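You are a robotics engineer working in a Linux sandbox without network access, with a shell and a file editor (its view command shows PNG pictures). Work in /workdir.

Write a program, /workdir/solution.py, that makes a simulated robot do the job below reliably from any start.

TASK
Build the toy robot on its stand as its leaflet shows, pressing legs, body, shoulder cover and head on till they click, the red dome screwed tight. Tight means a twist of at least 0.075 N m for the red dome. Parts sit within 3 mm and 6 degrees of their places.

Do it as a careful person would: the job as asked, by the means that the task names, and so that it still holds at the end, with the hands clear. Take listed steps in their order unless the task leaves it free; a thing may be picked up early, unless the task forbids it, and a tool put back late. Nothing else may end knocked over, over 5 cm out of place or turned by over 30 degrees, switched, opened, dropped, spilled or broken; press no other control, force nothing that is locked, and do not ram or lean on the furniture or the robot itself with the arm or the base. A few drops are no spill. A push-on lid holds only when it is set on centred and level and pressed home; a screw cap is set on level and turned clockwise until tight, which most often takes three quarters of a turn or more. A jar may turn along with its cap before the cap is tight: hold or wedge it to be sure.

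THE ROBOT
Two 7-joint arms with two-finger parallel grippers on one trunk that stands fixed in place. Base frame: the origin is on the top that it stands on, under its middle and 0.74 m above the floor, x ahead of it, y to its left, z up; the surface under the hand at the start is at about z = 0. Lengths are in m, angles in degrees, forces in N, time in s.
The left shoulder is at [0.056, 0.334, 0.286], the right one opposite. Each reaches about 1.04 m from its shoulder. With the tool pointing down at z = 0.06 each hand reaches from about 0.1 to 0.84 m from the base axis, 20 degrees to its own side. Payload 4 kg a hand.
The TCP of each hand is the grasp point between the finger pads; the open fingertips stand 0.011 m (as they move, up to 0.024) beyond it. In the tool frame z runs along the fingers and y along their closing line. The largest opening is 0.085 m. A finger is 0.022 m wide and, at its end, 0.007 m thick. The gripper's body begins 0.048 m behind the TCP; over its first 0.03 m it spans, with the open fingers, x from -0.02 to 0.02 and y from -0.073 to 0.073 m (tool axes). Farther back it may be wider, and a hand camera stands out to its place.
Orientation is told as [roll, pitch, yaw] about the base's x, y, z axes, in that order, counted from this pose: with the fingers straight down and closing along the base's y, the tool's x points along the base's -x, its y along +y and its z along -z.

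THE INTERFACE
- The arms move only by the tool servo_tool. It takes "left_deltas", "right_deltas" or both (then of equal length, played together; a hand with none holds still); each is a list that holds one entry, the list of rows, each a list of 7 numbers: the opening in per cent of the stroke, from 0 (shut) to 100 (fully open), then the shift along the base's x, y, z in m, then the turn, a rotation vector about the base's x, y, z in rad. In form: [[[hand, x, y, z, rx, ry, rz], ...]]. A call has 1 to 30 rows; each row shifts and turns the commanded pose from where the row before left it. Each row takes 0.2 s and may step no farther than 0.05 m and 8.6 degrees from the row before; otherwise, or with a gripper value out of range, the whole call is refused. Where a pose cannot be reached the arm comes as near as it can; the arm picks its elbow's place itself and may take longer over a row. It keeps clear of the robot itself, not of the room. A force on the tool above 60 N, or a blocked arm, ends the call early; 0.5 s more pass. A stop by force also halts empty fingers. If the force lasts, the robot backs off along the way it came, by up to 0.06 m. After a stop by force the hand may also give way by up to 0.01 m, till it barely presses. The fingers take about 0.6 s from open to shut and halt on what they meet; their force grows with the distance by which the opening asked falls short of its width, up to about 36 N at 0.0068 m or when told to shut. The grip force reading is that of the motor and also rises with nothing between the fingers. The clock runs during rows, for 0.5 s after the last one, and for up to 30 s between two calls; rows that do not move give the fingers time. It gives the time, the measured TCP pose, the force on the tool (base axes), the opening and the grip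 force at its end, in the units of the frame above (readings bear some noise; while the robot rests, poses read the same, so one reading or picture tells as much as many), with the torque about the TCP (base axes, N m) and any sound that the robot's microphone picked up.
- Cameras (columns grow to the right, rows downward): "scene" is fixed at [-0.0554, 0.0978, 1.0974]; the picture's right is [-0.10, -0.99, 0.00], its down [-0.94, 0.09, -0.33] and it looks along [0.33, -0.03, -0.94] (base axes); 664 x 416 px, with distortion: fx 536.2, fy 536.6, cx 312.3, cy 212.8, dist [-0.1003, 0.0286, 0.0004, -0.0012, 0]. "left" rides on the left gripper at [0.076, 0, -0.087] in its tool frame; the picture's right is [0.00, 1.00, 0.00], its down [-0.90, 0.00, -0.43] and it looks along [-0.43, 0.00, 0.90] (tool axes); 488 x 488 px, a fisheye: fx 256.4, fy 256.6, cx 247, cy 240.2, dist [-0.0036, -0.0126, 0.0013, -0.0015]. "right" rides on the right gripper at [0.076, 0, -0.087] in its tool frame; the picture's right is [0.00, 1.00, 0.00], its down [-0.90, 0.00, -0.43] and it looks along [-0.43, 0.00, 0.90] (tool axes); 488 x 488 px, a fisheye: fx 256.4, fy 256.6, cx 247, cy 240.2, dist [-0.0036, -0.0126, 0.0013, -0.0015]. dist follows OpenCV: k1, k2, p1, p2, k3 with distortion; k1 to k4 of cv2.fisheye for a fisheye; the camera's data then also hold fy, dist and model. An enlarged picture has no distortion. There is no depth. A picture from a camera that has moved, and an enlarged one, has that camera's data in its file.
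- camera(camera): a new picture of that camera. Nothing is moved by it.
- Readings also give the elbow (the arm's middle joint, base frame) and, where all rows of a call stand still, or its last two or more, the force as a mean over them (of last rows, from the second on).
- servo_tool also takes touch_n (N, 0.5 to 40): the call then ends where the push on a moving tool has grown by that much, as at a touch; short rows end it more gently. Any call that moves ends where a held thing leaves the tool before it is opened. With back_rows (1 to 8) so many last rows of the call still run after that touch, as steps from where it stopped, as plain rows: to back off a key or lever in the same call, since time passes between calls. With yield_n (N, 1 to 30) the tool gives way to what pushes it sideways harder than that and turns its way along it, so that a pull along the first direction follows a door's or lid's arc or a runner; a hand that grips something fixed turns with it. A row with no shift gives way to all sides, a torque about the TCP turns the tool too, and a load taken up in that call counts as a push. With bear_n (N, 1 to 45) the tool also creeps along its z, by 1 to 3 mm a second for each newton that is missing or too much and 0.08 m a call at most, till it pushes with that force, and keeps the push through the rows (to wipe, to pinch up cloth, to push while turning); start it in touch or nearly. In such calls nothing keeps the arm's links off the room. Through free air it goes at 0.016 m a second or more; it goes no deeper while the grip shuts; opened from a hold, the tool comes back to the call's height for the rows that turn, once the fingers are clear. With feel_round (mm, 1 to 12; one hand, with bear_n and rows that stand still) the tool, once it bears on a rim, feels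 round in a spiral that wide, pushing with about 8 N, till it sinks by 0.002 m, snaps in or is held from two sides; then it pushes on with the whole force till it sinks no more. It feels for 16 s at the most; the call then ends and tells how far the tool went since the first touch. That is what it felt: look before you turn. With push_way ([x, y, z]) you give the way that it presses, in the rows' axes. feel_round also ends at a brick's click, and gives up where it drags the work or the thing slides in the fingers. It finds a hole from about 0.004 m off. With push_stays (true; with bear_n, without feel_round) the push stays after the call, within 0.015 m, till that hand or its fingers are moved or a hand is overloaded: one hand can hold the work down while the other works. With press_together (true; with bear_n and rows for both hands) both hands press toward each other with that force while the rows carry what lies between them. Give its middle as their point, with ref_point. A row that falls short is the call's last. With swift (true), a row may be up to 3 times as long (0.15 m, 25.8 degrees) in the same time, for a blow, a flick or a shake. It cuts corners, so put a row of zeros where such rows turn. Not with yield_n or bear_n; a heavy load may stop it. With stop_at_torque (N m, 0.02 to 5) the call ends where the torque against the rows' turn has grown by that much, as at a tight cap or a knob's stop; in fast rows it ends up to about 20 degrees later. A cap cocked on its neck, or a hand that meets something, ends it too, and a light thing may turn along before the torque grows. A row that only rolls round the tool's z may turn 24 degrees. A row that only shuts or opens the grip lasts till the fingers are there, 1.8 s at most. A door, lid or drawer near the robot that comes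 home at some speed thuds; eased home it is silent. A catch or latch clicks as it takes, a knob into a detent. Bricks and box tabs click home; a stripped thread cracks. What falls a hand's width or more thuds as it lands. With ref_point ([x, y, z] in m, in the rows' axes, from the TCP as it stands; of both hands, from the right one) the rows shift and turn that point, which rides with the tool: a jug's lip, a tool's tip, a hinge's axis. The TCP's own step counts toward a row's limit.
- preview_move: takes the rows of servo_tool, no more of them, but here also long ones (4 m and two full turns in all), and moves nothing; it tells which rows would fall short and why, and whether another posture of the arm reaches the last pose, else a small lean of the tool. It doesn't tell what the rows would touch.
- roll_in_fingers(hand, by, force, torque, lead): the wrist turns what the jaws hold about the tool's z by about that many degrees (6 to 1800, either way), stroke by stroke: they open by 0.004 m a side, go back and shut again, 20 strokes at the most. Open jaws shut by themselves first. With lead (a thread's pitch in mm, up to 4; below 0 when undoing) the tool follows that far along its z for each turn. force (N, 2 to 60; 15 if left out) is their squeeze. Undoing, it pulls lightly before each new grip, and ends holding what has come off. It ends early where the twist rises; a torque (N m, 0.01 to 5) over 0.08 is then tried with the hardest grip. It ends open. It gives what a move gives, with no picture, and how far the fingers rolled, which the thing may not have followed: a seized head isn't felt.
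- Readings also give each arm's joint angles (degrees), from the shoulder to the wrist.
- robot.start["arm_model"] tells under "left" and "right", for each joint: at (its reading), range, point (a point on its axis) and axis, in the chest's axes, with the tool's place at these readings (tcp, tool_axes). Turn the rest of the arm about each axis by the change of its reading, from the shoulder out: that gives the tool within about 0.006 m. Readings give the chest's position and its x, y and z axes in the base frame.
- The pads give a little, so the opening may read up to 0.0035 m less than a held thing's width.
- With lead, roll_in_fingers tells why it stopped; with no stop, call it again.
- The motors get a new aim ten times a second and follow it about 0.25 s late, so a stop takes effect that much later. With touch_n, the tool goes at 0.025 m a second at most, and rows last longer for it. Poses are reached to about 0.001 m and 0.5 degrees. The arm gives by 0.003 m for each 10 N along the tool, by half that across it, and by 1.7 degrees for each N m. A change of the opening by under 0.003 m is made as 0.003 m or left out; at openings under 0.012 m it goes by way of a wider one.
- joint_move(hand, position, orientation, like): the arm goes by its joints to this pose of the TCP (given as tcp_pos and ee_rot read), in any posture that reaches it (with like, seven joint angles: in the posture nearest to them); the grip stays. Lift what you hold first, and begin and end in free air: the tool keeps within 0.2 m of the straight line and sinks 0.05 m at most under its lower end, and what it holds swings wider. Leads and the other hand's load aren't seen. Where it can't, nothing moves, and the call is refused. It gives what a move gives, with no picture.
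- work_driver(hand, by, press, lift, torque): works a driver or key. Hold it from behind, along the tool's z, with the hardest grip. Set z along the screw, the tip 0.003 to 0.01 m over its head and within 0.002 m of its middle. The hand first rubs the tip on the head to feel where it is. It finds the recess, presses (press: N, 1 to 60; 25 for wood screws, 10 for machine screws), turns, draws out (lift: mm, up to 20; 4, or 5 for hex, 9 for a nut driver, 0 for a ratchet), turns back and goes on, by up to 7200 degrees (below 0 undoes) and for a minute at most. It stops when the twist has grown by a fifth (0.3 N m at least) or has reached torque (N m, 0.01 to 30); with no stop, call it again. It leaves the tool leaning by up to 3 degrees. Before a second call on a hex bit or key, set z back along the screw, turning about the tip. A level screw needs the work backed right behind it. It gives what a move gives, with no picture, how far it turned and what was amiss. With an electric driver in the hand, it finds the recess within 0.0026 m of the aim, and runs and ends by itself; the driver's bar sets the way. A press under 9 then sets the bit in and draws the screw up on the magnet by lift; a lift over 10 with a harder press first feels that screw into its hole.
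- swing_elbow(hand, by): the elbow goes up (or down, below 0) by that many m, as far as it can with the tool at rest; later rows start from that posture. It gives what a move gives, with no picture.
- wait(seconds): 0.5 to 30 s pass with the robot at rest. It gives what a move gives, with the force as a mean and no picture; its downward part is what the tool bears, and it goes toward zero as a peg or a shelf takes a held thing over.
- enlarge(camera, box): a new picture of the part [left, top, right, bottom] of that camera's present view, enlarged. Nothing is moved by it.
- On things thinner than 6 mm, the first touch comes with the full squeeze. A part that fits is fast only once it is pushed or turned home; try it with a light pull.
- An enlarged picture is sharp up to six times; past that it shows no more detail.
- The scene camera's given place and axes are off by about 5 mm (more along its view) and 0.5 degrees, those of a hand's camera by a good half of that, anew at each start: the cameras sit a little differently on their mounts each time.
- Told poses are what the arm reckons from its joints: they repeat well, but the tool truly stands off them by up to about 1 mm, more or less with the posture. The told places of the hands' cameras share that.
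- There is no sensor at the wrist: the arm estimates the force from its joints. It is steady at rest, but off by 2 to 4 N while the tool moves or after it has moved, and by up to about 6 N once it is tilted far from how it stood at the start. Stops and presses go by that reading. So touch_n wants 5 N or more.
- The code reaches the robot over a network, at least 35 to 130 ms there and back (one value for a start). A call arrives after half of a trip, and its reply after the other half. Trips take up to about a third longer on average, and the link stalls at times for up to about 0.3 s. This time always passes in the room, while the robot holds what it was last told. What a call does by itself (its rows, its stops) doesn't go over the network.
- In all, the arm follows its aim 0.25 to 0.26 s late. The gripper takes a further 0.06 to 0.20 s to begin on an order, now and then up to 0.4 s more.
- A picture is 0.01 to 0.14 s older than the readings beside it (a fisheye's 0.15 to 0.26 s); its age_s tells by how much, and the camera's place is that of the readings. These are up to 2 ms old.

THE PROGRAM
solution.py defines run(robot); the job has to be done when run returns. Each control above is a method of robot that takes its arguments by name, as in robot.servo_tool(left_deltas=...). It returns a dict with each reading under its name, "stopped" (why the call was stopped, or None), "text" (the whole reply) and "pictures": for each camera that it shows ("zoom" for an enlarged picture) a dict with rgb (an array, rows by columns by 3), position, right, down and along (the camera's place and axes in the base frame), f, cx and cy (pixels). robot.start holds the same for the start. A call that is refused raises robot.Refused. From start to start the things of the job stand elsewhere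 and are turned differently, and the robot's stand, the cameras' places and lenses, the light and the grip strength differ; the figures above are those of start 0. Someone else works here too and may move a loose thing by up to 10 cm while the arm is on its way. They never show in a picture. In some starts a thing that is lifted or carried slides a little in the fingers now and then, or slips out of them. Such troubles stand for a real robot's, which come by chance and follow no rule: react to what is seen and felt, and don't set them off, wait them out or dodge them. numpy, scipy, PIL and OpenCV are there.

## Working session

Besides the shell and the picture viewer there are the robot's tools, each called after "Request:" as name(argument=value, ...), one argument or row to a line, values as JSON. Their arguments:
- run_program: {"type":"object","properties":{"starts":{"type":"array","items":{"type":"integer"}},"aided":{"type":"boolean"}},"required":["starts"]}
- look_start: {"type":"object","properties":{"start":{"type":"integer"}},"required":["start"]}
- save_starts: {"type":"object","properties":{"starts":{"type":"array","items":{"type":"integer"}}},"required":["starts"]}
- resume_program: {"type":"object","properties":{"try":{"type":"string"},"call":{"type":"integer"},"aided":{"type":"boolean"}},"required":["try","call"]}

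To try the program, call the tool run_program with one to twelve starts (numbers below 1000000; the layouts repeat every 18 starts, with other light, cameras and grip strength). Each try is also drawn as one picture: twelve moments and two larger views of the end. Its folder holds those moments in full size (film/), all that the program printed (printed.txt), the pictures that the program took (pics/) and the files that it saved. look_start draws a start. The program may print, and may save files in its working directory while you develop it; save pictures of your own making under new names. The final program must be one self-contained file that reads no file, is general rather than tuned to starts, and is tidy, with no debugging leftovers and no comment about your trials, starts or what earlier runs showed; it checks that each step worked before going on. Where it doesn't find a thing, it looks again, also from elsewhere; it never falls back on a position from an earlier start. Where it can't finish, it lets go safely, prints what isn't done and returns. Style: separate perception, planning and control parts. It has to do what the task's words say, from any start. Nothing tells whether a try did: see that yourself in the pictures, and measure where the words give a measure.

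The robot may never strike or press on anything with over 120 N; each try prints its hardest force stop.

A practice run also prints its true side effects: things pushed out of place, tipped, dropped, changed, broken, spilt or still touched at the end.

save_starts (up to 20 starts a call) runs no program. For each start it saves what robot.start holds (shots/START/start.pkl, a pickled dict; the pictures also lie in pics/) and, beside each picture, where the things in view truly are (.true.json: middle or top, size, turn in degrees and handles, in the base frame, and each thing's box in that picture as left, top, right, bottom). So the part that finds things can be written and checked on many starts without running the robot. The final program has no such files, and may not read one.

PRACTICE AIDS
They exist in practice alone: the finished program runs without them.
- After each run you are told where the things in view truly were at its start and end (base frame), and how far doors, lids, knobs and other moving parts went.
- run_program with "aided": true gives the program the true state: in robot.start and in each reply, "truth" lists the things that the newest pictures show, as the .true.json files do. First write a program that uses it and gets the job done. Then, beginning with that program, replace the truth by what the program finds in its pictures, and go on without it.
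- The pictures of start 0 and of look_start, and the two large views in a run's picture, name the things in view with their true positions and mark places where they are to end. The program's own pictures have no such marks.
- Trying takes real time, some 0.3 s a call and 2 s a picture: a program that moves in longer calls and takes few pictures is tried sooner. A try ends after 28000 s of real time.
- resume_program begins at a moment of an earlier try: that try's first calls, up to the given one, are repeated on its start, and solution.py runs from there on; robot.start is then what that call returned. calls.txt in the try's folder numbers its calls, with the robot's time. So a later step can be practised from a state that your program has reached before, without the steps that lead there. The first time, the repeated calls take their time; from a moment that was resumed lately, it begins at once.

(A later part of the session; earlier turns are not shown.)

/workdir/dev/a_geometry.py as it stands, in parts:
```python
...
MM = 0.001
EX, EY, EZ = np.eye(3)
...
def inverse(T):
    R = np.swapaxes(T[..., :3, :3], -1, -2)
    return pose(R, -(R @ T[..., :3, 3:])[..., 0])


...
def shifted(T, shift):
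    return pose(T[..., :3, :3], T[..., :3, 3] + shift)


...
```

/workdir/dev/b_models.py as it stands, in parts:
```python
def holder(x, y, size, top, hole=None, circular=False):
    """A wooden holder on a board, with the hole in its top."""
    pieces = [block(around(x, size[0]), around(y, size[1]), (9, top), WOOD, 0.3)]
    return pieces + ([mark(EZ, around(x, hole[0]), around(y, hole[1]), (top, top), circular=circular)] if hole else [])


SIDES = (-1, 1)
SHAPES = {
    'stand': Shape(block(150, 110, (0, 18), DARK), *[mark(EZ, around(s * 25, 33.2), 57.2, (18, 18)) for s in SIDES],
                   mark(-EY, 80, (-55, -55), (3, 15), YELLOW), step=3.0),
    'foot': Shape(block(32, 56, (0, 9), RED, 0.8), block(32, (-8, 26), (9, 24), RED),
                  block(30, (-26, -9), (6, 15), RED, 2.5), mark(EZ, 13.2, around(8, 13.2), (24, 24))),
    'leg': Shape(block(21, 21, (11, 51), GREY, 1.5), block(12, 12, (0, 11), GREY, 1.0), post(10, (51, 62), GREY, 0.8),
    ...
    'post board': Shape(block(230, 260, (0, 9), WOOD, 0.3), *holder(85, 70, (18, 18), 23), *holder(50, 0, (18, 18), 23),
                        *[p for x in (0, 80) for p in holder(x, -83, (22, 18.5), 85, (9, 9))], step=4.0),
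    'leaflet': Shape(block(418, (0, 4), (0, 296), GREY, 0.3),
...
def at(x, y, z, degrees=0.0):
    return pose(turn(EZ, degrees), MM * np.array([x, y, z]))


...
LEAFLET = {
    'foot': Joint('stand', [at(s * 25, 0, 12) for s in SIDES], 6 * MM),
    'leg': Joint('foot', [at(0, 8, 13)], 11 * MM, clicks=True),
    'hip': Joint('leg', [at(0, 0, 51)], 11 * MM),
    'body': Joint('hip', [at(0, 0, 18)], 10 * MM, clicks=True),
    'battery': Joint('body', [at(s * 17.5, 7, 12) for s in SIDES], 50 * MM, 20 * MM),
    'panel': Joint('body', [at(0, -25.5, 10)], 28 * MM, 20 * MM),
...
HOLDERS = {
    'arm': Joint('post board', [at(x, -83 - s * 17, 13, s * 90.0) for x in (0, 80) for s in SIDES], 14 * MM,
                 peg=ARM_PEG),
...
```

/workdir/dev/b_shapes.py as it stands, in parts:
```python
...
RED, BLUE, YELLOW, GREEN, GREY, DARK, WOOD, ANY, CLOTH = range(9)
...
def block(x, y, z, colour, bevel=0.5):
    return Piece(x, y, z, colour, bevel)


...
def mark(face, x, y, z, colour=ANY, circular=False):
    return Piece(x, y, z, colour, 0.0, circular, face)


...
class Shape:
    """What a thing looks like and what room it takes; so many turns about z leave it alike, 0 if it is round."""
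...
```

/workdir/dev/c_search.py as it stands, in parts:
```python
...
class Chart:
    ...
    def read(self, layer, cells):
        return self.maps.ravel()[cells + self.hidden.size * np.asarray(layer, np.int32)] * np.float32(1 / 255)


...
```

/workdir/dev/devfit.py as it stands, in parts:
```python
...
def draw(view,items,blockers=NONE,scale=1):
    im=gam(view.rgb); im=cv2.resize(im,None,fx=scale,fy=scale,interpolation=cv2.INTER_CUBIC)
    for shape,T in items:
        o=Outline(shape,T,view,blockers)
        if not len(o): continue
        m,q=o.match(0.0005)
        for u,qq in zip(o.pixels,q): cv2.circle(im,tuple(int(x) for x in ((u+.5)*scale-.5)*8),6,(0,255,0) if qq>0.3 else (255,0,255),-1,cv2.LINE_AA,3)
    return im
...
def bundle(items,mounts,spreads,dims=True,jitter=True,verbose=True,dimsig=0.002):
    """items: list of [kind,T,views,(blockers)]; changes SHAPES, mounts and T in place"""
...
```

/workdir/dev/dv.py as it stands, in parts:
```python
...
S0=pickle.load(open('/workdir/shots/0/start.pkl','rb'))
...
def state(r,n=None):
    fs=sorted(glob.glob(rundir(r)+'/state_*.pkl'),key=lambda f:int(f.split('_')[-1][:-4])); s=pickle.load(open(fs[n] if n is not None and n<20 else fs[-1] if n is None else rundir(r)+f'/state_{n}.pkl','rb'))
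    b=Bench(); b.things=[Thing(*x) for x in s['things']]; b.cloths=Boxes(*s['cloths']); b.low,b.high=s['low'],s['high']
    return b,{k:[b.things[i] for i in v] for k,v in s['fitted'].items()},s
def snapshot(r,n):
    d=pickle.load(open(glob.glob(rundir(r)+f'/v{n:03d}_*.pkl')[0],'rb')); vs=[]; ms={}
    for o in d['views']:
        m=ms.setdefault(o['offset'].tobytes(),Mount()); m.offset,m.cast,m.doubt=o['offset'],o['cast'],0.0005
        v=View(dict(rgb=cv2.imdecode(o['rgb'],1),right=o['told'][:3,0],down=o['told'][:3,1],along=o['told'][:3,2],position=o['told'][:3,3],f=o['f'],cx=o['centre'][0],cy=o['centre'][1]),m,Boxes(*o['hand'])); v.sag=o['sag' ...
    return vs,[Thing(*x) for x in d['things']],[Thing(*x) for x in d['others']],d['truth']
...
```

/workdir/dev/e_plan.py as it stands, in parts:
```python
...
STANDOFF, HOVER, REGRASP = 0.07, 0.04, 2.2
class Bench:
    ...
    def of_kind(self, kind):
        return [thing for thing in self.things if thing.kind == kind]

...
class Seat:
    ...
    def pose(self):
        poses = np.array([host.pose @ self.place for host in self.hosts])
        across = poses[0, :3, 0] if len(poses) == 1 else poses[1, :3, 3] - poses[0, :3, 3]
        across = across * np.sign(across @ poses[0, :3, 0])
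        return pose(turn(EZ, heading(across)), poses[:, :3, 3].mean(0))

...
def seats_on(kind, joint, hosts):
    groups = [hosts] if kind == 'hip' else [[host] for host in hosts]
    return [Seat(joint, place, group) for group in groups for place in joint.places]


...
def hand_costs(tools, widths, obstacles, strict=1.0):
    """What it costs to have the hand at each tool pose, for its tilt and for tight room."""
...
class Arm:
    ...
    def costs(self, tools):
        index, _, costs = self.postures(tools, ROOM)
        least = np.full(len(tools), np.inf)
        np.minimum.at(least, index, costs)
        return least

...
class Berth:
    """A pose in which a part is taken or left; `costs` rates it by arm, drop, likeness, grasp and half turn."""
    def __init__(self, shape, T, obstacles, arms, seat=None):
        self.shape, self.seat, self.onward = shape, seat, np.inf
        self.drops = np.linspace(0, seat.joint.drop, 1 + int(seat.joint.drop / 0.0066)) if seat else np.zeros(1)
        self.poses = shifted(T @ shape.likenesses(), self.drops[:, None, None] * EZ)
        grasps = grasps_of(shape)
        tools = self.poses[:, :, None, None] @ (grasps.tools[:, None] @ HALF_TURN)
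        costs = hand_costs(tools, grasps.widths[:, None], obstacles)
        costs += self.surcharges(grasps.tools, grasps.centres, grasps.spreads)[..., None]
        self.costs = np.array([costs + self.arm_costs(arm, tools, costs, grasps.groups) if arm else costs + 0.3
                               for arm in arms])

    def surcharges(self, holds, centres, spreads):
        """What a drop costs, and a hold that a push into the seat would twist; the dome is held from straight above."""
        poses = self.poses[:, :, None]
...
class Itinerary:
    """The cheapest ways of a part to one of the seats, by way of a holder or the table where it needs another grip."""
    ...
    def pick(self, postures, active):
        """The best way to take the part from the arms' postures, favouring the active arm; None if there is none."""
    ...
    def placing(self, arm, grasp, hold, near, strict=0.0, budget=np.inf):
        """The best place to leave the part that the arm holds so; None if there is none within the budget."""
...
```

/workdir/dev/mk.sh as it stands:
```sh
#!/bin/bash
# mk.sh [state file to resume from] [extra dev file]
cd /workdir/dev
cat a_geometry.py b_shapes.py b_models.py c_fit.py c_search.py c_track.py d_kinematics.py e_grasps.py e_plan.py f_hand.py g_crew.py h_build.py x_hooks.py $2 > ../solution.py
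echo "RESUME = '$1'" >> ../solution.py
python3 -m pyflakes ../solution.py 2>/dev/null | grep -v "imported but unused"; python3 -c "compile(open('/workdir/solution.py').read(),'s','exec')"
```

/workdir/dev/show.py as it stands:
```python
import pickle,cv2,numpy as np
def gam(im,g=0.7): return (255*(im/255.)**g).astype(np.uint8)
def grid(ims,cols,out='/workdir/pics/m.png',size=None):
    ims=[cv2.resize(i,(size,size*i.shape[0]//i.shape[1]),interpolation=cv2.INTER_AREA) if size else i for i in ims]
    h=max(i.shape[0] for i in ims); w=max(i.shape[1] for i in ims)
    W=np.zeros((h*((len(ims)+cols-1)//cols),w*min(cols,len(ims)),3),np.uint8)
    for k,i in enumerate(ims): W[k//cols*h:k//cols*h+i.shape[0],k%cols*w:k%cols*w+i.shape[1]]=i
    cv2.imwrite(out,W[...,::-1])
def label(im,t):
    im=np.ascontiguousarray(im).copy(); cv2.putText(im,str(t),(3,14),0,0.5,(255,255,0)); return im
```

View /workdir/pics/m.png

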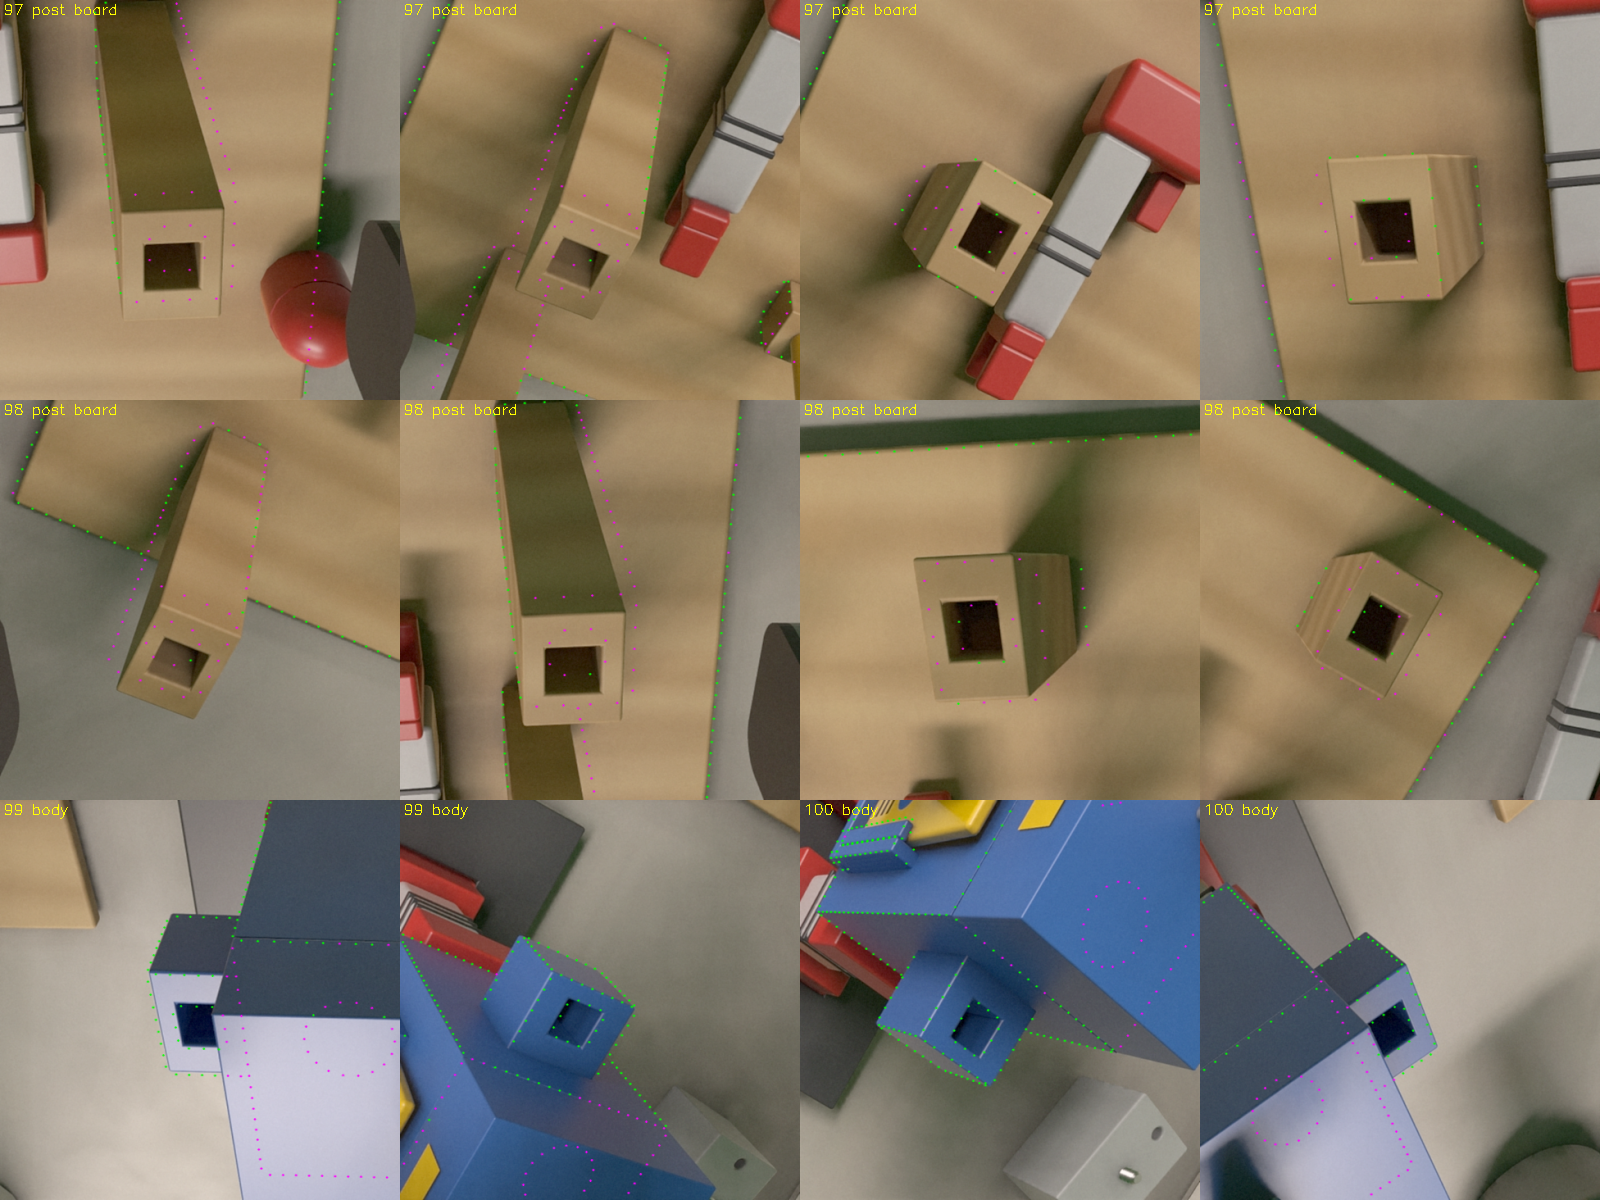

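```bash
cd /workdir/dev; sed -n 60,91p devfit.py; cat > /tmp/g.py <<'E'
exec(open('/workdir/dev/dv.py').read())
SHAPES['p']=Shape(block(22,16,(9,89),WOOD,0.3),mark(EZ,9.2,9.2,(89,89)),step=1.0)
items=[];ms={}
for n,x in ((97,0),(98,80)):
    vs,ts,_,_=snapshot('013_start0',n); board=ts[0]
    T=board.pose@at(x,-82,0)
    items.append(['p',T,vs]); ms.update({id(v.mount):v.mount for v in vs})
bundle(items,ms,np.geomspace(0.002,0.0003,10))
for it in items: print(inverse(board.pose)@it[1]*[1,1,1,1000])
grid([cv2.resize(draw(v,[(SHAPES['p'],it[1])]),(300,300),interpolation=cv2.INTER_AREA) for it in items for v in it[2]],4)
E
python3 /tmp/g.py
```

```text
                    ax=[0,1] if p.face is None else [a for a in range(3) if p.face[a]==0]; a,b=k+3+ax[0],k+3+ax[1]
                    H[a,a]+=1e13;H[b,b]+=1e13;H[a,b]-=1e13;H[b,a]-=1e13
        x=np.linalg.solve(H,g)
        for m,mo in enumerate(ms): mo.offset=mo.offset@pose(rot(x[6*m+3:6*m+6]),x[6*m:6*m+3])
        for n,it in enumerate(items): it[1]=nudged(it[1],x[o_it+6*n:o_it+6*n+6],carry(it[1],[SHAPES[it[0]].middle])[0])
        for k,v in enumerate(views): d=x[o_v+3*k:o_v+3*k+3]; v.jit+=d; v.told[:3,3]+=d
        if dims:
            for kd in kinds:
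                ps=SHAPES[kd].pieces
                for j,p in enumerate(ps):
                    k=o_k[kd]+6*j; p.centre=p.centre+x[k:k+3]; p.half=np.abs(p.half+x[k+3:k+6]*(p.half>1e-6))
                SHAPES[kd]=Shape(*ps,step=SHAPES[kd].step/MM)
    r=np.array(rms).sum(0)
    if verbose: print('rms mm',1000*np.sqrt(r[0]/r[1]),'jit',1000*np.std([v.jit for v in views],0),[np.r_[m.offset[:3,3]*1000,np.degrees(rotvec(m.offset[:3,:3]))] for m in ms])
    sig=np.sqrt(np.diag(np.linalg.inv(H))); return {k:sig[o_k[k]:o_k[k]+6*len(SHAPES[k].pieces)].reshape(-1,6) for k in kinds}
def report(sig):
    for k,s in sig.items():
        print(k)
        for p,ss in zip(SHAPES[k].pieces,s):
            print('   ','mark' if p.face is not None else 'post' if p.circular else 'blck',' | '.join(f'{(c-h)*1e3:6.1f} {(c+h)*1e3:6.1f} ({2e3*h:5.1f}){"?" if max(a,b)>0.0004 else " "}' for c,h,a,b in zip(p.centre,p.half,ss[:3],ss[3:])))
SURVEYS={**{k:f'/workdir/runs/008_start{k}' for k in range(6)},**{k:f'/workdir/runs/009_start{k}' for k in range(24,36)}}
def loadview(o,mounts):
    p=dict(rgb=cv2.imdecode(o['rgb'],1),right=o['told'][:3,0],down=o['told'][:3,1],along=o['told'][:3,2],position=o['told'][:3,3],f=o['f'],cx=o['centre'][0],cy=o['centre'][1])
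    v=mkview(dict(p,side=o['side'],width=o['width'],tool=o['tool']),mounts); v.side=o['side']; return v
def survey(k):
    out,truth=pickle.load(open(SURVEYS[k]+'/out.pkl','rb')); m={'left':Mount(),'right':Mount()}
    vs=[loadview(o,m) for o in out]
    for s in m: m[s].cast=colour_cast([v for v in vs if v.side==s])
    return vs,truth,m
def ortho(v,x,y,z=0.009,res=0.0004):
    X,Y=np.meshgrid(np.arange(x[1],x[0],-res),np.arange(y[1],y[0],-res),indexing='ij')
    return sample(v.rgb,v.project(np.stack([X,Y,X*0+z],-1))[0])
rms mm 0.09226948498430113 jit [0.18 0.06 0.15] [array([ 3.07, -2.24, -1.04,  0.18,  0.21, -0.18]), array([ 2.94, -2.33, -1.26,  0.11,  0.24, -0.28])]
[[   1.      0.01    0.01   -0.89]
 [  -0.01    1.      0.    -81.44]
 [  -0.01   -0.      1.      0.33]
 [   0.      0.      0.   1000.  ]]
[[   1.      0.      0.     80.55]
 [  -0.      1.     -0.    -81.28]
 [  -0.      0.      1.      0.44]
 [   0.      0.      0.   1000.  ]]
```

```bash
cd /workdir/dev; cat c_track.py; sed -n 1,200p b_shapes.py | grep -n "def \|^class \|step" 
```

```text
# ======================================================================================================================
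# Perception: keeping track of things that have been found
# ======================================================================================================================

def sure(thing):
    return thing.share > SURE.get(thing.kind, 0.45)


def refit(thing, views, others, prior, spread=0.002):
    """The thing where the views show it, near where it is believed to be."""
    blockers = boxes_of(others)
    T = fit(thing.shape, thing.pose, views, blockers, spread, prior)[0]
    return Thing(thing.kind, T, evidence(thing.shape, T, views, blockers)[0])


def reconsider(thing, views, others):
    """The best fit of the thing and of the poses that look like its own."""
    def weight(option):
        return evidence(option.shape, option.pose, views, boxes_of(others))[1]

    poses = lookalikes(thing.shape, thing.pose)
    poses = poses[poses[:, 2, 2] > 0.99] if thing.kind in FURNISHINGS else poses
    return max((refit(Thing(thing.kind, T), views, others, resting(thing.kind), 0.003) for T in poses), key=weight)


def in_fingers(thing, tool, view, others):
    """The held thing where the view shows it; it can only have slid and turned between the pads."""
    axes, centre = tool[:3, :3], tool[:3, 3]
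    prior, sight = belief(0.001, (0.3, 2.0, 0.3), axes), unit(thing.middle - view.eye)
    prior[:3, :3] += np.outer(sight, sight) / (0.05 * MM) ** 2
    found = refit(thing, [view], others, prior)
    if found.share < 0.55 or apart(thing.shape, found.pose, thing.pose) > 0.0015:
        slides = np.stack(np.meshgrid(np.arange(-12, 13), 0, np.arange(-12, 13)), -1).reshape(-1, 3) * MM @ axes.T
        R = turn(axes[:, 1], np.arange(-30.0, 31, 3))[:, None]
        T = pose(R, centre + slides - R @ centre).reshape(-1, 4, 4) @ thing.pose
        for each in distinct(thing.shape, T[np.argsort(-resemblance(thing.shape, T, [view]))[:300]], 4, 0.003, 4):
            prior = belief((0.003, 0.001, 0.003), (0.3, 5.0, 0.3), axes)
            rival = refit(Thing(thing.kind, each), [view], others, prior, 0.0015)
            found = rival if rival.share > found.share + 0.02 else found
    return found
11:class Piece:
14:    def __init__(self, x, y, z, colour, bevel=0.0, circular=False, face=None):
20:    def edges(self, step):
27:            for a in np.linspace(0, 2 * np.pi, max(int(2 * np.pi * h[u] / step), 12), endpoint=False):
38:            count = max(int(round(2 * length / step)), 1)
52:    def patches(self, step):
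59:            counts = [max(int(round(2 * self.half[k] / step)), 1) for k in (u, v)]
70:    def extents(self):
75:def block(x, y, z, colour, bevel=0.5):
79:def post(diameter, z, colour, bevel=0.3, x=0.0, y=0.0):
83:def mark(face, x, y, z, colour=ANY, circular=False):
87:def around(middle, size):
91:class Shape:
94:    def __init__(self, *pieces, step=2.0, turns=1, reversible=False):
104:        self.step = step * MM
109:    def inside(self, points, owner):
113:    def sample_edges(self, owners):
115:                for row in piece.edges(self.step)]
124:    def sample_patches(self, owners):
126:                for row in piece.patches(2.5 * self.step)]
134:    def silhouette(self, eye):
149:    def facing(self, eye):
158:    def rests(self):
173:    def likenesses(self, step=30):
175:        turns = pose(turn(EZ, np.arange(0, 360, 360 / self.turns if self.turns else step)))
178:    def likest(self, T, goal):
183:    def hides(self, points, owner, eye):
```

```bash
cd /workdir/dev; sed -i 's/^bundle(items,ms,np.geomspace(0.002,0.0003,10))/report(bundle(items,ms,np.geomspace(0.002,0.0003,10)))/' /tmp/g.py; python3 /tmp/g.py | head -5; sed -n 8,187p b_shapes.py
```

```text
rms mm 0.09226948498430113 jit [0.18 0.06 0.15] [array([ 3.07, -2.24, -1.04,  0.18,  0.21, -0.18]), array([ 2.94, -2.33, -1.26,  0.11,  0.24, -0.28])]
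p
    blck  -10.7   10.7 ( 21.5)  |   -8.0    8.0 ( 15.9)  |    8.8   89.2 ( 80.4) 
    mark   -4.6    4.3 (  8.9)  |   -4.4    4.4 (  8.8)  |   89.0   89.0 (  0.0)?
[[   1.      0.01    0.01   -0.89]
SLABS = unit([(1, 0, 0), (0, 1, 0), (0, 0, 1), (1, 1, 0), (1, -1, 0)])


class Piece:
    """A block or an upright cylinder with rounded edges, or the outline of a hole or print on a face."""

    def __init__(self, x, y, z, colour, bevel=0.0, circular=False, face=None):
        spans = np.array([v if np.ndim(v) else (-v / 2, v / 2) for v in (x, y, z)], float) * MM
        self.centre, self.half = spans.mean(1), np.abs(spans[:, 1] - spans[:, 0]) / 2
        self.colour, self.bevel, self.circular = colour, bevel * MM, circular
        self.face = None if face is None else np.array(face, float)

    def edges(self, step):
        """Rows of: place, tangent, the two normals, the rounding's radius and whether a crease shows."""
        c, h, rows = self.centre, self.half, []
        normal = 2 if self.face is None else int(np.argmax(np.abs(self.face)))
        eye, r = np.eye(3), self.bevel
        if self.circular:
            u, v = (normal + 1) % 3, (normal + 2) % 3
            for a in np.linspace(0, 2 * np.pi, max(int(2 * np.pi * h[u] / step), 12), endpoint=False):
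                out, along = np.cos(a) * eye[u] + np.sin(a) * eye[v], np.cos(a) * eye[v] - np.sin(a) * eye[u]
                if self.face is not None:
                    rows.append((c + out * h[u], along, self.face, -out, 0.0, True))
                    continue
                for s, bevel in ((1, r), (-1, min(r, 0.5 * MM))):
                    rows.append((c + out * (h[0] - bevel) + s * EZ * (h[2] - bevel), along, s * EZ, out, bevel,
                                 bevel < 2 * MM))
        for axis in range(3):
            u, v = (axis + 1) % 3, (axis + 2) % 3
            length = h[axis] - max(r, 0.3 * MM)
            count = max(int(round(2 * length / step)), 1)
            places = c + ((np.arange(count) + 0.5) * 2 / count - 1)[:, None] * length * eye[axis]
            for su, sv in itertools.product((-1, 1), repeat=2):
                a, b = su * eye[u], sv * eye[v]
                if self.face is not None:
                    if not self.circular and axis != normal and (a + b) @ self.face > 0:
                        out = a + b - self.face
                        rows += [(p + out * h, eye[axis], self.face, -out, 0.0, True) for p in places]
                elif not self.circular:
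                    rows += [(p + a * (h[u] - r) + b * (h[v] - r), eye[axis], a, b, r, True) for p in places]
                elif axis == 2 and length > 0:
                    rows += [(p, EZ, a, b, h[0], False) for p in places]
        return rows

    def patches(self, step):
        """Rows of points on the surface with their normals."""
        rows, eye = [], np.eye(3)
        for axis, s in itertools.product(range(3), (-1, 1)):
            if self.face is not None and self.face[axis] != s:
                continue
            u, v = (axis + 1) % 3, (axis + 2) % 3
            counts = [max(int(round(2 * self.half[k] / step)), 1) for k in (u, v)]
            for a, b in itertools.product(*[((np.arange(n) + 0.5) * 2 / n - 1) * 0.85 for n in counts]):
                p, n = s * eye[axis] + a * eye[u] + b * eye[v], s * eye[axis]
                if self.circular and self.face is None and axis < 2:
                    n = unit(p * (1, 1, 0))
                    p = n + p * EZ
                elif self.circular and np.hypot(a, b) > 0.8:
                    continue
                rows.append((self.centre + p * (self.half - self.bevel) + n * self.bevel, n))
        return rows

    def extents(self):
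        diagonal = self.half[0] if self.circular else self.half[:2].sum() / np.sqrt(2) - 0.41 * self.bevel
        return np.r_[self.half, diagonal, diagonal]


def block(x, y, z, colour, bevel=0.5):
    return Piece(x, y, z, colour, bevel)


def post(diameter, z, colour, bevel=0.3, x=0.0, y=0.0):
    return Piece((x - diameter / 2, x + diameter / 2), (y - diameter / 2, y + diameter / 2), z, colour, bevel, True)


def mark(face, x, y, z, colour=ANY, circular=False):
    return Piece(x, y, z, colour, 0.0, circular, face)


def around(middle, size):
    return middle - size / 2, middle + size / 2


class Shape:
    """What a thing looks like and what room it takes; so many turns about z leave it alike, 0 if it is round."""

    def __init__(self, *pieces, step=2.0, turns=1, reversible=False):
        self.pieces, self.turns, self.reversible = pieces, turns, reversible
        solids = [p for p in pieces if p.face is None]
        self.boxes = Boxes(pose(p=[p.centre for p in solids]), [p.half for p in solids])
        corners = self.boxes.corners()
        self.low, self.high, self.hull = corners.min(0), corners.max(0), corners[ConvexHull(corners).vertices]
        self.middle, self.size = (self.low + self.high) / 2, np.linalg.norm(self.high - self.low)
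        self.weight = np.average(self.boxes.frames[:, :3, 3], 0, self.boxes.halves.prod(1))
        self.slab_middles = np.array([SLABS @ p.centre for p in solids])
        self.slab_halves = np.array([p.extents() for p in solids])
        self.step = step * MM
        owners = [solids.index(p) if p.face is None else -1 for p in pieces]
        self.edges = self.sample_edges(owners)
        self.patches = self.sample_patches(owners)

    def inside(self, points, owner):
        within = (np.abs((points @ SLABS.T)[:, None] - self.slab_middles) < self.slab_halves).all(2)
        return (within & (np.arange(within.shape[1]) != owner[:, None])).any(1)

    def sample_edges(self, owners):
        rows = [row + (owner, k, piece.colour) for k, (piece, owner) in enumerate(zip(self.pieces, owners))
                for row in piece.edges(self.step)]
        names = 'place', 'tangent', 'first', 'second', 'radius', 'crease', 'owner', 'piece', 'colour'
        e = {name: np.array(column) for name, column in zip(names, zip(*rows))}
        corner = e['place'] + e['radius'][:, None] * (e['first'] + e['second'])
        buried = [self.inside(corner + 0.15 * MM * e[a] - (e['radius'][:, None] + 0.15 * MM) * e[b], e['owner'])
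                  for a, b in (('first', 'second'), ('second', 'first'))]
        keep = ~(buried[0] & buried[1]) | (e['owner'] < 0)
        return {name: column[keep] for name, column in e.items()}

    def sample_patches(self, owners):
        rows = [row + (owner, piece.colour) for piece, owner in zip(self.pieces, owners)
                for row in piece.patches(2.5 * self.step)]
        p = {name: np.array(column) for name, column in zip(('place', 'normal', 'owner', 'colour'), zip(*rows))}
        keep = ~self.inside(p['place'] + 0.3 * MM * p['normal'], p['owner']) & (p['colour'] != ANY)
        for piece in self.pieces:
            if piece.face is not None:
                keep &= ~((np.abs(p['place'] - piece.centre) < piece.half + 0.5 * MM).all(1) & (p['owner'] >= 0))
        return {name: column[keep] for name, column in p.items()}

    def silhouette(self, eye):
        """The edge points that an eye sees: their numbers, their places, and the way out where they lie on a rim."""
        e = self.edges
        sight = unit(eye - e['place'])
        first, second = (e['first'] * sight).sum(1), (e['second'] * sight).sum(1)
        printed, rim = e['owner'] < 0, first * second < 0
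        keep = np.where(printed, first > 0.2, rim | (e['crease'] & (first > 0.08) & (second > 0.08)))
        out = np.where(rim[:, None], np.abs(second)[:, None] * e['first'] + np.abs(first)[:, None] * e['second'],
                       e['first'] + e['second'])
        out = np.where(printed[:, None], e['first'], unit(out))
        places = e['place'] + e['radius'][:, None] * out
        index = np.nonzero(keep)[0]
        index = index[~self.hides(places[index] + 0.4 * MM * out[index], e['owner'][index], eye)]
        return index, places[index], (out * (rim & ~printed)[:, None])[index]

    def facing(self, eye):
        """The numbers of the surface patches that an eye sees, and how squarely it sees them."""
        p = self.patches
        square = (unit(eye - p['place']) * p['normal']).sum(1)
        index = np.nonzero(square > 0.15)[0]
        index = index[~self.hides(p['place'][index] + 0.4 * MM * p['normal'][index], p['owner'][index], eye)]
        return index, square[index]

    def rests(self):
        """The poses in which it lies on a level top above the origin, with the tilt (degrees) that would tip it."""
        hull, weight, found = ConvexHull(self.hull), self.weight, []
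        for plane in np.unique(hull.equations.round(6), axis=0):
            R = align(plane[:3], -EZ)
            points = (hull.points - weight) @ R.T
            height = -points[:, 2].min()
            margin = -ConvexHull(points[points[:, 2] < 0.2 * MM - height, :2]).equations[:, 2].max()
            spin = abs(plane[2]) < 0.99 and any(abs(T[2, 2] - R[2, 2]) < 0.1 for T, _ in found)
            twin = spin and (self.turns in (0, 4) or self.turns == 2 and any(
                np.allclose(T[2, :2], -R[2, :2], atol=0.1) for T, _ in found))
            if margin > 0.05 * height and not twin and all(T[2, :3] @ R[2] < 0.99 for T, _ in found):
                found.append((pose(R, height * EZ - R @ weight), np.degrees(np.arctan(margin / height))))
        return found

    def likenesses(self, step=30):
        """The turns that leave it alike."""
        turns = pose(turn(EZ, np.arange(0, 360, 360 / self.turns if self.turns else step)))
        return np.concatenate([turns, turns @ pose(turn(EX, 180.0), 2 * self.middle)]) if self.reversible else turns

    def likest(self, T, goal):
        """The pose T, turned as near to the goal as leaves the shape alike."""
        options = T @ self.likenesses(1)
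        return options[angle(inverse(goal) @ options).argmin()]

    def hides(self, points, owner, eye):
        """Which of its own surface points the shape hides from an eye, all in its own frame."""
        hit = crossed((points @ SLABS.T)[:, None] - self.slab_middles, ((eye - points) @ SLABS.T)[:, None],
                      self.slab_halves)
        return (hit & (np.arange(hit.shape[1]) != owner[:, None])).any(1)
```

```bash
cd /workdir/dev; cat c_fit.py
```

```text
# ======================================================================================================================
# Perception: pictures, and the fitting of shapes to their edges
# ======================================================================================================================

class Mount:
    """Where a hand camera truly sits, in the frame of its told place, and the colour cast of its pictures."""

    def __init__(self):
        self.offset, self.doubt, self.cast = np.eye(4), 0.004, np.ones(3, np.float32)


class View:
    """An enlarged picture of a hand camera with the hand that hides a part of it."""

    def __init__(self, picture, mount, hand):
        self.rgb, self.mount, self.hand = np.ascontiguousarray(picture['rgb']), mount, hand
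        axes = np.array([picture['right'], picture['down'], picture['along']]).T
        self.told = pose(Rotation.from_matrix(axes).as_matrix(), picture['position'])
        self.f, self.centre = picture['f'], np.array([picture['cx'], picture['cy']])
        self.size = np.array(self.rgb.shape[1::-1])
        self.sag, self.cache = np.eye(4), {}

    @property
    def camera(self):
        return self.told @ self.mount.offset @ self.sag

    @property
    def eye(self):
        return self.camera[:3, 3]

    def project(self, points):
        """The pixels and depths of points."""
        camera = self.camera
        local = (points - camera[:3, 3]) @ camera[:3, :3]
        depth = np.maximum(local[..., 2], 1e-4)
        return self.centre + self.f * local[..., :2] / depth[..., None], depth

    def rays(self, pixels):
        local = np.concatenate([(pixels - self.centre) / self.f, np.ones(pixels.shape[:-1] + (1,))], -1)
        return local @ self.camera[:3, :3].T

    def contains(self, pixels, border=2):
        return ((pixels > border) & (pixels < self.size - 1 - border)).all(-1)

    def blocked(self, points, blockers):
        """Which points the hand or other boxes hide."""
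        return Boxes.join([self.hand, blockers.grown(-0.6 * MM)]).hide(points, self.eye)

    def tones(self, blur):
        if blur not in self.cache:
            self.cache[blur] = tones_of(self.rgb, blur)
        return self.cache[blur]

    def chart(self):
        return Chart(self)


def tones_of(rgb, blur):
    """Lightness and two colour differences on a scale that favours neither light nor shade."""
    level = np.log(cv2.GaussianBlur(rgb.astype(np.float32), (0, 0), blur) + 30)
    return cv2.transform(level, np.float32([[0.35, 0.45, 0.2], [0.7, -0.7, 0], [0.3, 0.3, -0.6]]))


def colour_cast(views):
    """The tint of the table top, which fills most of the views."""
    pixels = np.concatenate([view.rgb[::8, ::8].reshape(-1, 3) for view in views]).astype(np.float32) + 1
    tints = pixels / pixels.mean(1, keepdims=True)
    return np.median(tints[(np.abs(tints - 1).max(1) < 0.2) & (pixels.mean(1) > 90)], 0)


def stitch(pictures, corner, side):
    """Joins pictures that were taken from one place into one of a square window of the image plane."""
    f = np.mean([picture['f'] for picture in pictures])
    size, centre = (int(f * side),) * 2, -f * corner
    total, count = np.zeros(size + (3,), np.float32), np.full(size + (1,), 1e-6, np.float32)
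    for picture in pictures:
        scale = f / picture['f']
        warp = np.c_[scale * np.eye(2), centre - scale * np.array([picture['cx'], picture['cy']])]
        depth = cv2.distanceTransform(np.pad(np.ones(picture['rgb'].shape[:2], np.uint8), 1), cv2.DIST_L1, 3)
        weight = cv2.warpAffine(depth[1:-1, 1:-1], warp, size)[..., None]
        total += weight * cv2.warpAffine(picture['rgb'], warp, size, flags=cv2.INTER_CUBIC,
                                         borderMode=cv2.BORDER_REPLICATE)
        count += weight
    return dict(pictures[-1], rgb=(total / count + 0.5).astype(np.uint8), f=f, cx=centre[0], cy=centre[1])


def sample(image, pixels):
    """Bilinear samples of an image at pixels (n, m, 2)."""
    return cv2.remap(image, np.ascontiguousarray(pixels, np.float32), None, cv2.INTER_LINEAR,
                     borderMode=cv2.BORDER_REPLICATE)


class Outline:
    """The edge points of a shape that a view shows when the shape has the pose T."""

    def __init__(self, shape, T, view, blockers):
        e = shape.edges
        index, local, out = shape.silhouette(carry(inverse(T), [view.eye])[0])
        points = carry(T, local)
        pixels, depth = view.project(points)
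        ahead = view.project(points + 1e-4 * e['tangent'][index] @ T[:3, :3].T)[0] - pixels
        length = np.linalg.norm(ahead, axis=1) * depth / view.f / 1e-4
        shown = view.contains(pixels) & (length > 0.25)
        if shown.any():
            shown[shown] = ~view.blocked(points[shown], blockers)
        self.view, self.index = view, index[shown]
        self.local, self.points = local[shown], points[shown]
        self.pixels, self.depth = pixels[shown], depth[shown]
        self.normals = unit(ahead[shown]) @ np.array([[0, 1], [-1, 0]])
        self.outward = np.sign((out[shown] @ T[:3, :3].T * self.pulls()).sum(1))
        self.vague = np.where(self.outward, 0.0, 0.6 * e['radius'][self.index])
        self.colours = e['colour'][self.index]
        self.weight = np.minimum(length[shown], 1)

    def __len__(self):
        return len(self.index)

    def steps(self, reach):
        """The strength of steps in tone across each edge point, out to so many pixels, and where they lie."""
        blur = 0.8 if reach < 9 else 1.6
        offsets = np.arange(-int(reach / blur) - 2, int(reach / blur) + 3) * blur
        across = self.pixels[:, None] + offsets[:, None] * self.normals[:, None]
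        along = 1.8 * blur * self.normals[:, None, ::-1] * (1, -1)
        before, level, after = (sample(self.view.tones(blur), across + k * along) for k in (-1, 0, 1))
        level = (before + level + after) / 3
        strength = np.linalg.norm(level[:, 2:] - level[:, :-2], axis=2)
        return np.maximum(strength - 0.5 * np.linalg.norm(after - before, axis=2)[:, 1:-1], 0), offsets[1:-1]

    def match(self, spread):
        """For each edge point the distance to the likeliest edge within about the spread (m), and its quality."""
        scale = self.view.f / np.median(self.depth)
        sigma = np.maximum(np.hypot(spread, self.vague) * scale, 0.9)[:, None]
        strength, offsets = self.steps(min(2.5 * sigma.max(), 45))
        left, middle, right = strength[:, :-2], strength[:, 1:-1], strength[:, 2:]
        peak = (middle > left) & (middle >= right)
        places = offsets[1:-1] + (offsets[1] - offsets[0]) * np.where(
            peak, 0.5 * (right - left) / np.maximum(2 * middle - left - right, 1e-9), 0)
        quality = np.maximum(middle - 0.012, 0)
        quality = peak * quality / (quality + 0.04) * np.exp(-0.5 * (places / sigma) ** 2)
        if spread > 0.0008:
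            quality *= 0.3 + 0.7 * self.coloured(places - (0.0015 * scale * self.outward)[:, None])
        rows, best = np.arange(len(self)), quality.argmax(1)
        return places[rows, best] * self.depth / self.view.f, quality[rows, best]

    def coloured(self, offsets):
        """How well the picture has the edge's own colour so many pixels across it; this tells it from a shadow's."""
        view, pixels = self.view, self.pixels[:, None] + offsets[..., None] * self.normals[:, None]
        return view.chart.read(BEARINGS + self.colours[:, None], view.chart.cells((pixels - view.centre) / view.f))

    def pulls(self):
        """How far each edge point moves across its edge (m at its depth) for a shift of it in the base frame."""
        lean = (self.normals * (self.pixels - self.view.centre)).sum(1) / self.view.f
        return np.c_[self.normals, -lean] @ self.view.camera[:3, :3].T

    def equations(self, spread, centre):
        """Weighted rows for a shift and a turn about the centre, with what they should add up to."""
        miss, quality = self.match(spread)
        noise = np.sqrt((0.35 * spread) ** 2 + (0.5 * self.depth / self.view.f) ** 2 + self.vague ** 2 + 1e-4 ** 2)
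        weight = np.sqrt(0.3 * quality * self.weight) / noise
        pulls = self.pulls()
        return np.c_[pulls, np.cross(self.points - centre, pulls)] * weight[:, None], miss * weight, weight


def nudged(T, step, centre):
    R = rot(step[3:])
    return pose(R, centre + step[:3] - R @ centre) @ T


def step_between(T, goal, centre):
    """The shift and the turn about the centre that take the pose T to the goal."""
    move = goal @ inverse(T)
    return np.r_[carry(move, [centre])[0] - centre, rotvec(move[:3, :3])]


def belief(shift, degrees, axes=None):
    """The information of a pose known to so many metres and degrees along the axes."""
    axes = np.eye(3) if axes is None else axes
    information = np.zeros((6, 6))
    information[:3, :3] = axes / np.square(np.ones(3) * shift) @ axes.T
    information[3:, 3:] = axes / np.square(np.radians(np.ones(3) * degrees)) @ axes.T
    return information


def fit(shape, T, views, blockers, spread=0.003, prior=None):
    """Draws the pose T onto the edges in the views; gives the pose and the information that they hold on it."""
    start, prior = T, belief(0.01, 15.0) if prior is None else prior
    information = np.zeros((6, 6))
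    for spread in np.geomspace(spread, 0.00035, 6 + int(spread / 0.0008)):
        centre = carry(T, [shape.middle])[0]
        information, pull = np.zeros((6, 6)), prior @ step_between(T, start, centre)
        for outline in (Outline(shape, T, view, blockers) for view in views):
            if len(outline) > 3:
                rows, misses, _ = outline.equations(spread, centre)
                information += rows.T @ rows
                pull += rows.T @ misses
        T = nudged(T, np.linalg.solve(information + prior, pull), centre)
    return T, information
```

```bash
cd /workdir/dev; python3 - <<'E'
import re
p='b_models.py'; s=open(p).read()
s=s.replace("holder(x, -83, (22, 18.5), 85, (9, 9))","holder(x, -81.4, (21.6, 16), 89.4, (9, 9))")
s=s.replace("at(x, -83 - s * 17, 13, s * 90.0)","at(x, -81.4 - s * 17, 17.4, s * 90.0)")
s=s.replace("[at(s * 17.5, 7, 12) for s in SIDES], 50 * MM, 20 * MM)","[at(s * 17.5, 7, 26) for s in SIDES], 36 * MM, 7 * MM)")
open(p,'w').write(s)
p='e_plan.py'; s=open(p).read()
s=s.replace("""        costs += self.surcharges(grasps.tools, grasps.centres, grasps.spreads)[..., None]
        self.costs =""","""        costs += self.surcharges(grasps.tools, grasps.centres, grasps.spreads)[..., None]
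        widths = np.broadcast_to(grasps.widths[:, None], costs.shape)
        for rise in (0.015, 0.035, 0.06) if arms[0] else ():
            free = np.isfinite(costs)
            costs[free] += np.where(hand_costs(shifted(tools[free], rise * EZ), widths[free], obstacles, 0.0) < np.inf, 0, np.inf)
        self.costs =""")
open(p,'w').write(s)
E
cat > /tmp/g.py <<'E'
exec(open('/workdir/dev/dv.py').read())
b,fitted,s=state('012_start0')
for part in b.of_kind('arm'):
    t0=time.time()
    seats=seats_on('arm',LEAFLET['arm'],fitted['body'])
    it=Itinerary(b,arms,part,seats,REGRASP); post={k:np.radians(S0[k+'_joint angles']) for k in chains}
    start = Berth(part.shape, part.pose, it.obstacles, arms)
    print([(start.taking+x.leaving+x.onward).min().round(1) for x in it.goals+it.stops])
    pk=it.pick(post,'left'); print(pk.arm.side,np.degrees(pk.posture).round(), it.grasps.widths[pk.grasp], pk.hold[:3,2], pk.hold[:3,3]*1000)
    pl=it.placing(pk.arm,pk.grasp,pk.hold,pk.posture); print(np.degrees(pl.posture).round(), pl.seat and pl.seat.joint.host, pl.pose[:3,3], time.time()-t0)
E
python3 /tmp/g.py | sed 's/np.float64//g'; ./mk.sh /workdir/runs/012_start0/state_834.pkl
```

```text
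[(inf), (inf), (inf), (inf), (inf), (inf), (inf), (inf), (16.0)]
left [ 67.  46.  -0.  73.   2.  59. 106.] 0.034 [ 0.  1. -0.] [  7.   -22.28  81.34]
[  31.   31.    0.  116.   -1.   32. -150.] None [0.43 0.05 0.01] 4.476394176483154
[(inf), (inf), (inf), (inf), (inf), (inf), (17.8), (inf)]
right [12. 49. -0. 80. 11. 79.  1.] 0.017 [ 0.   -0.87  0.5 ] [ 0.   19.52 18.36]
[ 44.  42.   5. 104. -61.  29. -78.] None [0.41 0.1  0.01] 2.9822285175323486
```

Request:
resume_program(
  try="012_start0",
  call=834,
  aided=true,
)

```text
start 0: the program ran to its end; ended at 1447 s after 214 calls; force stops 0; side effects: bot arm1 is still touched; picture: runs/014_start0/film.png
truly, at the start (base frame, m): robot stand middle [0.259, 0.104, 0.009], turned -91.0 degrees; robot foot middle [0.194, 0.225, 0.018], turned -91.0 degrees; robot foot middle [0.305, 0.355, 0.021], turned 111.0 degrees; robot hip block middle [0.389, 0.227, 0.023], turned -87.0 degrees; green battery middle [0.464, 0.215, 0.025], turned -154.0 degrees; green battery middle [0.212, 0.322, 0.034], turned 119.0 degrees; robot chest panel middle [0.251, 0.517, 0.009], turned -172.0 degrees; robot arm middle [0.33, -0.204, 0.02], turned -85.0 degrees; robot arm middle [0.433, -0.328, 0.013], turned 111.0 degrees; robot collar middle [0.187, -0.258, 0.005], turned -131.0 degrees; robot antenna middle [0.418, -0.087, 0.037], turned -87.0 degrees; robot antenna middle [0.387, -0.159, 0.037], turned -87.0 degrees; robot leg middle [0.287, 0.299, 0.02], turned 11.0 degrees; robot leg middle [0.335, 0.5, 0.012], turned 62.0 degrees; robot body middle [0.453, 0.392, 0.03], turned -108.0 degrees; robot shoulder cover middle [0.189, -0.034, 0.025], turned -88.0 degrees
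truly, at the end (base frame, m): robot stand middle [0.259, 0.104, 0.009], turned -91.0 degrees; robot foot middle [0.26, 0.128, 0.024], turned -91.0 degrees; robot foot middle [0.259, 0.078, 0.024], turned -91.0 degrees; robot hip block middle [0.267, 0.101, 0.091], turned -91.0 degrees; robot chest panel middle [0.232, 0.1, 0.129], turned -91.0 degrees; robot arm middle [0.33, -0.204, 0.02], turned -85.0 degrees; robot arm middle [0.268, 0.157, 0.126], turned 89.0 degrees; robot collar middle [0.187, -0.258, 0.005], turned -131.0 degrees; robot antenna middle [0.417, -0.086, 0.037], turned -87.0 degrees; robot antenna middle [0.387, -0.158, 0.037], turned -87.0 degrees; robot leg middle [0.267, 0.077, 0.056], turned -2.0 degrees; robot body middle [0.264, 0.1, 0.13], turned -91.0 degrees; robot shoulder cover middle [0.267, 0.099, 0.178], turned -91.0 degrees; robot head middle [0.445, 0.065, 0.024], turned 83.0 degrees; red dome middle [0.271, -0.292, 0.021], turned -95.0 degrees; robot body parts board middle [0.327, 0.345, 0.013], turned -90.0 degrees
[962 1348s] gripped 0.02 0.021 35.8
[965 1351s] hold arm 111 [-0.82 -0.05 -2.41] [-0.09 -0.21  0.08] share 0.66 truth-est [-0.58 -1.02  0.8 ] tilt 1 yaw -86.0
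[969 1370s] placing body [270.15 165.86  73.08] drop 0 tilt 15
[975 1374s] hold arm 112 [0.57 1.02 0.4 ] [-0.29  0.3  -0.09] share 0.58 truth-est [-0.52  1.08  0.62] tilt 0 yaw 88.0
[975 1374s] host body 113 1 [0.06 0.01 0.22] [ 0.01 -0.04  0.1 ] share 0.20 truth-est [-0.49 -0.69 -1.2 ] tilt 0 yaw -92.0
[980 1378s] hold arm 114 [ 4.32  0.05 -6.67] [ -0.01 -10.43   0.03] share 0.47 truth-est [-0.93 -1.49 -6.32] tilt 1 yaw 89.0
[980 1378s] host body 115 1 [-0.05  0.04 -0.06] [ 0.01 -0.04 -0.07] share 0.12 truth-est [-0.44 -0.73 -1.14] tilt 0 yaw -92.0
[984 1382s] probe 0 0 True [ 0.31  0.35 14.21] entry 14.0 sight [-0.04 -0.38 -0.92] [0.2 2.4 1.7]
[988 1386s] probe 0.8 0 True [ 0.41  0.35 15.01] entry 14.0 sight [-0.04 -0.38 -0.92] [0.8 2.  1.2]
[992 1390s] probe -0.8 0 True [ 0.11  1.15 15.21] entry 14.0 sight [-0.04 -0.38 -0.92] [1.1 0.7 1.2]
[996 1394s] probe 0.4 0.7 True [ 1.31  0.35 14.51] entry 14.0 sight [-0.04 -0.38 -0.92] [0.  2.1 1.1]
[1000 1398s] probe -0.4 -0.7 True [-0.19  1.15 14.51] entry 14.0 sight [-0.04 -0.38 -0.92] [1.  2.4 0.4]
[1004 1402s] probe -0.4 0.7 True [ 0.91  0.75 14.71] entry 14.0 sight [-0.04 -0.38 -0.92] [1.9 2.2 0.2]
[1008 1407s] probe 0.4 -0.7 True [-0.49  0.25 14.61] entry 14.0 sight [-0.04 -0.38 -0.92] [ 1.8  2.6 -0.2]
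[1012 1410s] probe 1.6 0 True [-0.19 -1.05 15.41] entry 14.0 sight [-0.04 -0.38 -0.92] [2.  3.1 1.2]
[1016 1415s] probe -1.6 0 True [ 0.21  1.35 15.31] entry 14.0 sight [-0.04 -0.38 -0.92] [ 1.7  0.3 -1.2]
[1020 1419s] probe 1.2 0.7 True [ 0.41 -1.05 15.31] entry 14.0 sight [-0.04 -0.38 -0.92] [0.2 1.4 0.4]
[1024 1423s] probe -1.2 -0.7 True [-0.29  1.45 15.01] entry 14.0 sight [-0.04 -0.38 -0.92] [0.9 1.1 0.9]
[1028 1427s] probe -1.2 0.7 True [ 0.61  1.05 15.21] entry 14.0 sight [-0.04 -0.38 -0.92] [0.8 1.6 0.6]
[1032 1431s] probe 1.2 -0.7 True [-0.19 -0.25 14.91] entry 14.0 sight [-0.04 -0.38 -0.92] [0.5 1.3 1.7]
[1036 1435s] probe 2.4 0 True [ 0.11 -1.95 15.41] entry 14.0 sight [-0.04 -0.38 -0.92] [1.2 1.9 2.6]
[1040 1438s] probe -2.4 0 True [ 0.91  2.85 17.31] entry 14.0 sight [-0.04 -0.38 -0.92] [0.1 0.3 1.9]
[1044 1443s] probe 0 1.4 True [ 1.41  0.65 14.31] entry 14.0 sight [-0.04 -0.38 -0.92] [ 1.7  2.  -0.5]
[1048 1447s] probe 0 -1.4 True [-0.89  0.35 14.71] entry 14.0 sight [-0.04 -0.38 -0.92] [1.4 2.2 0.4]
Not finished: the arm does not go in
```

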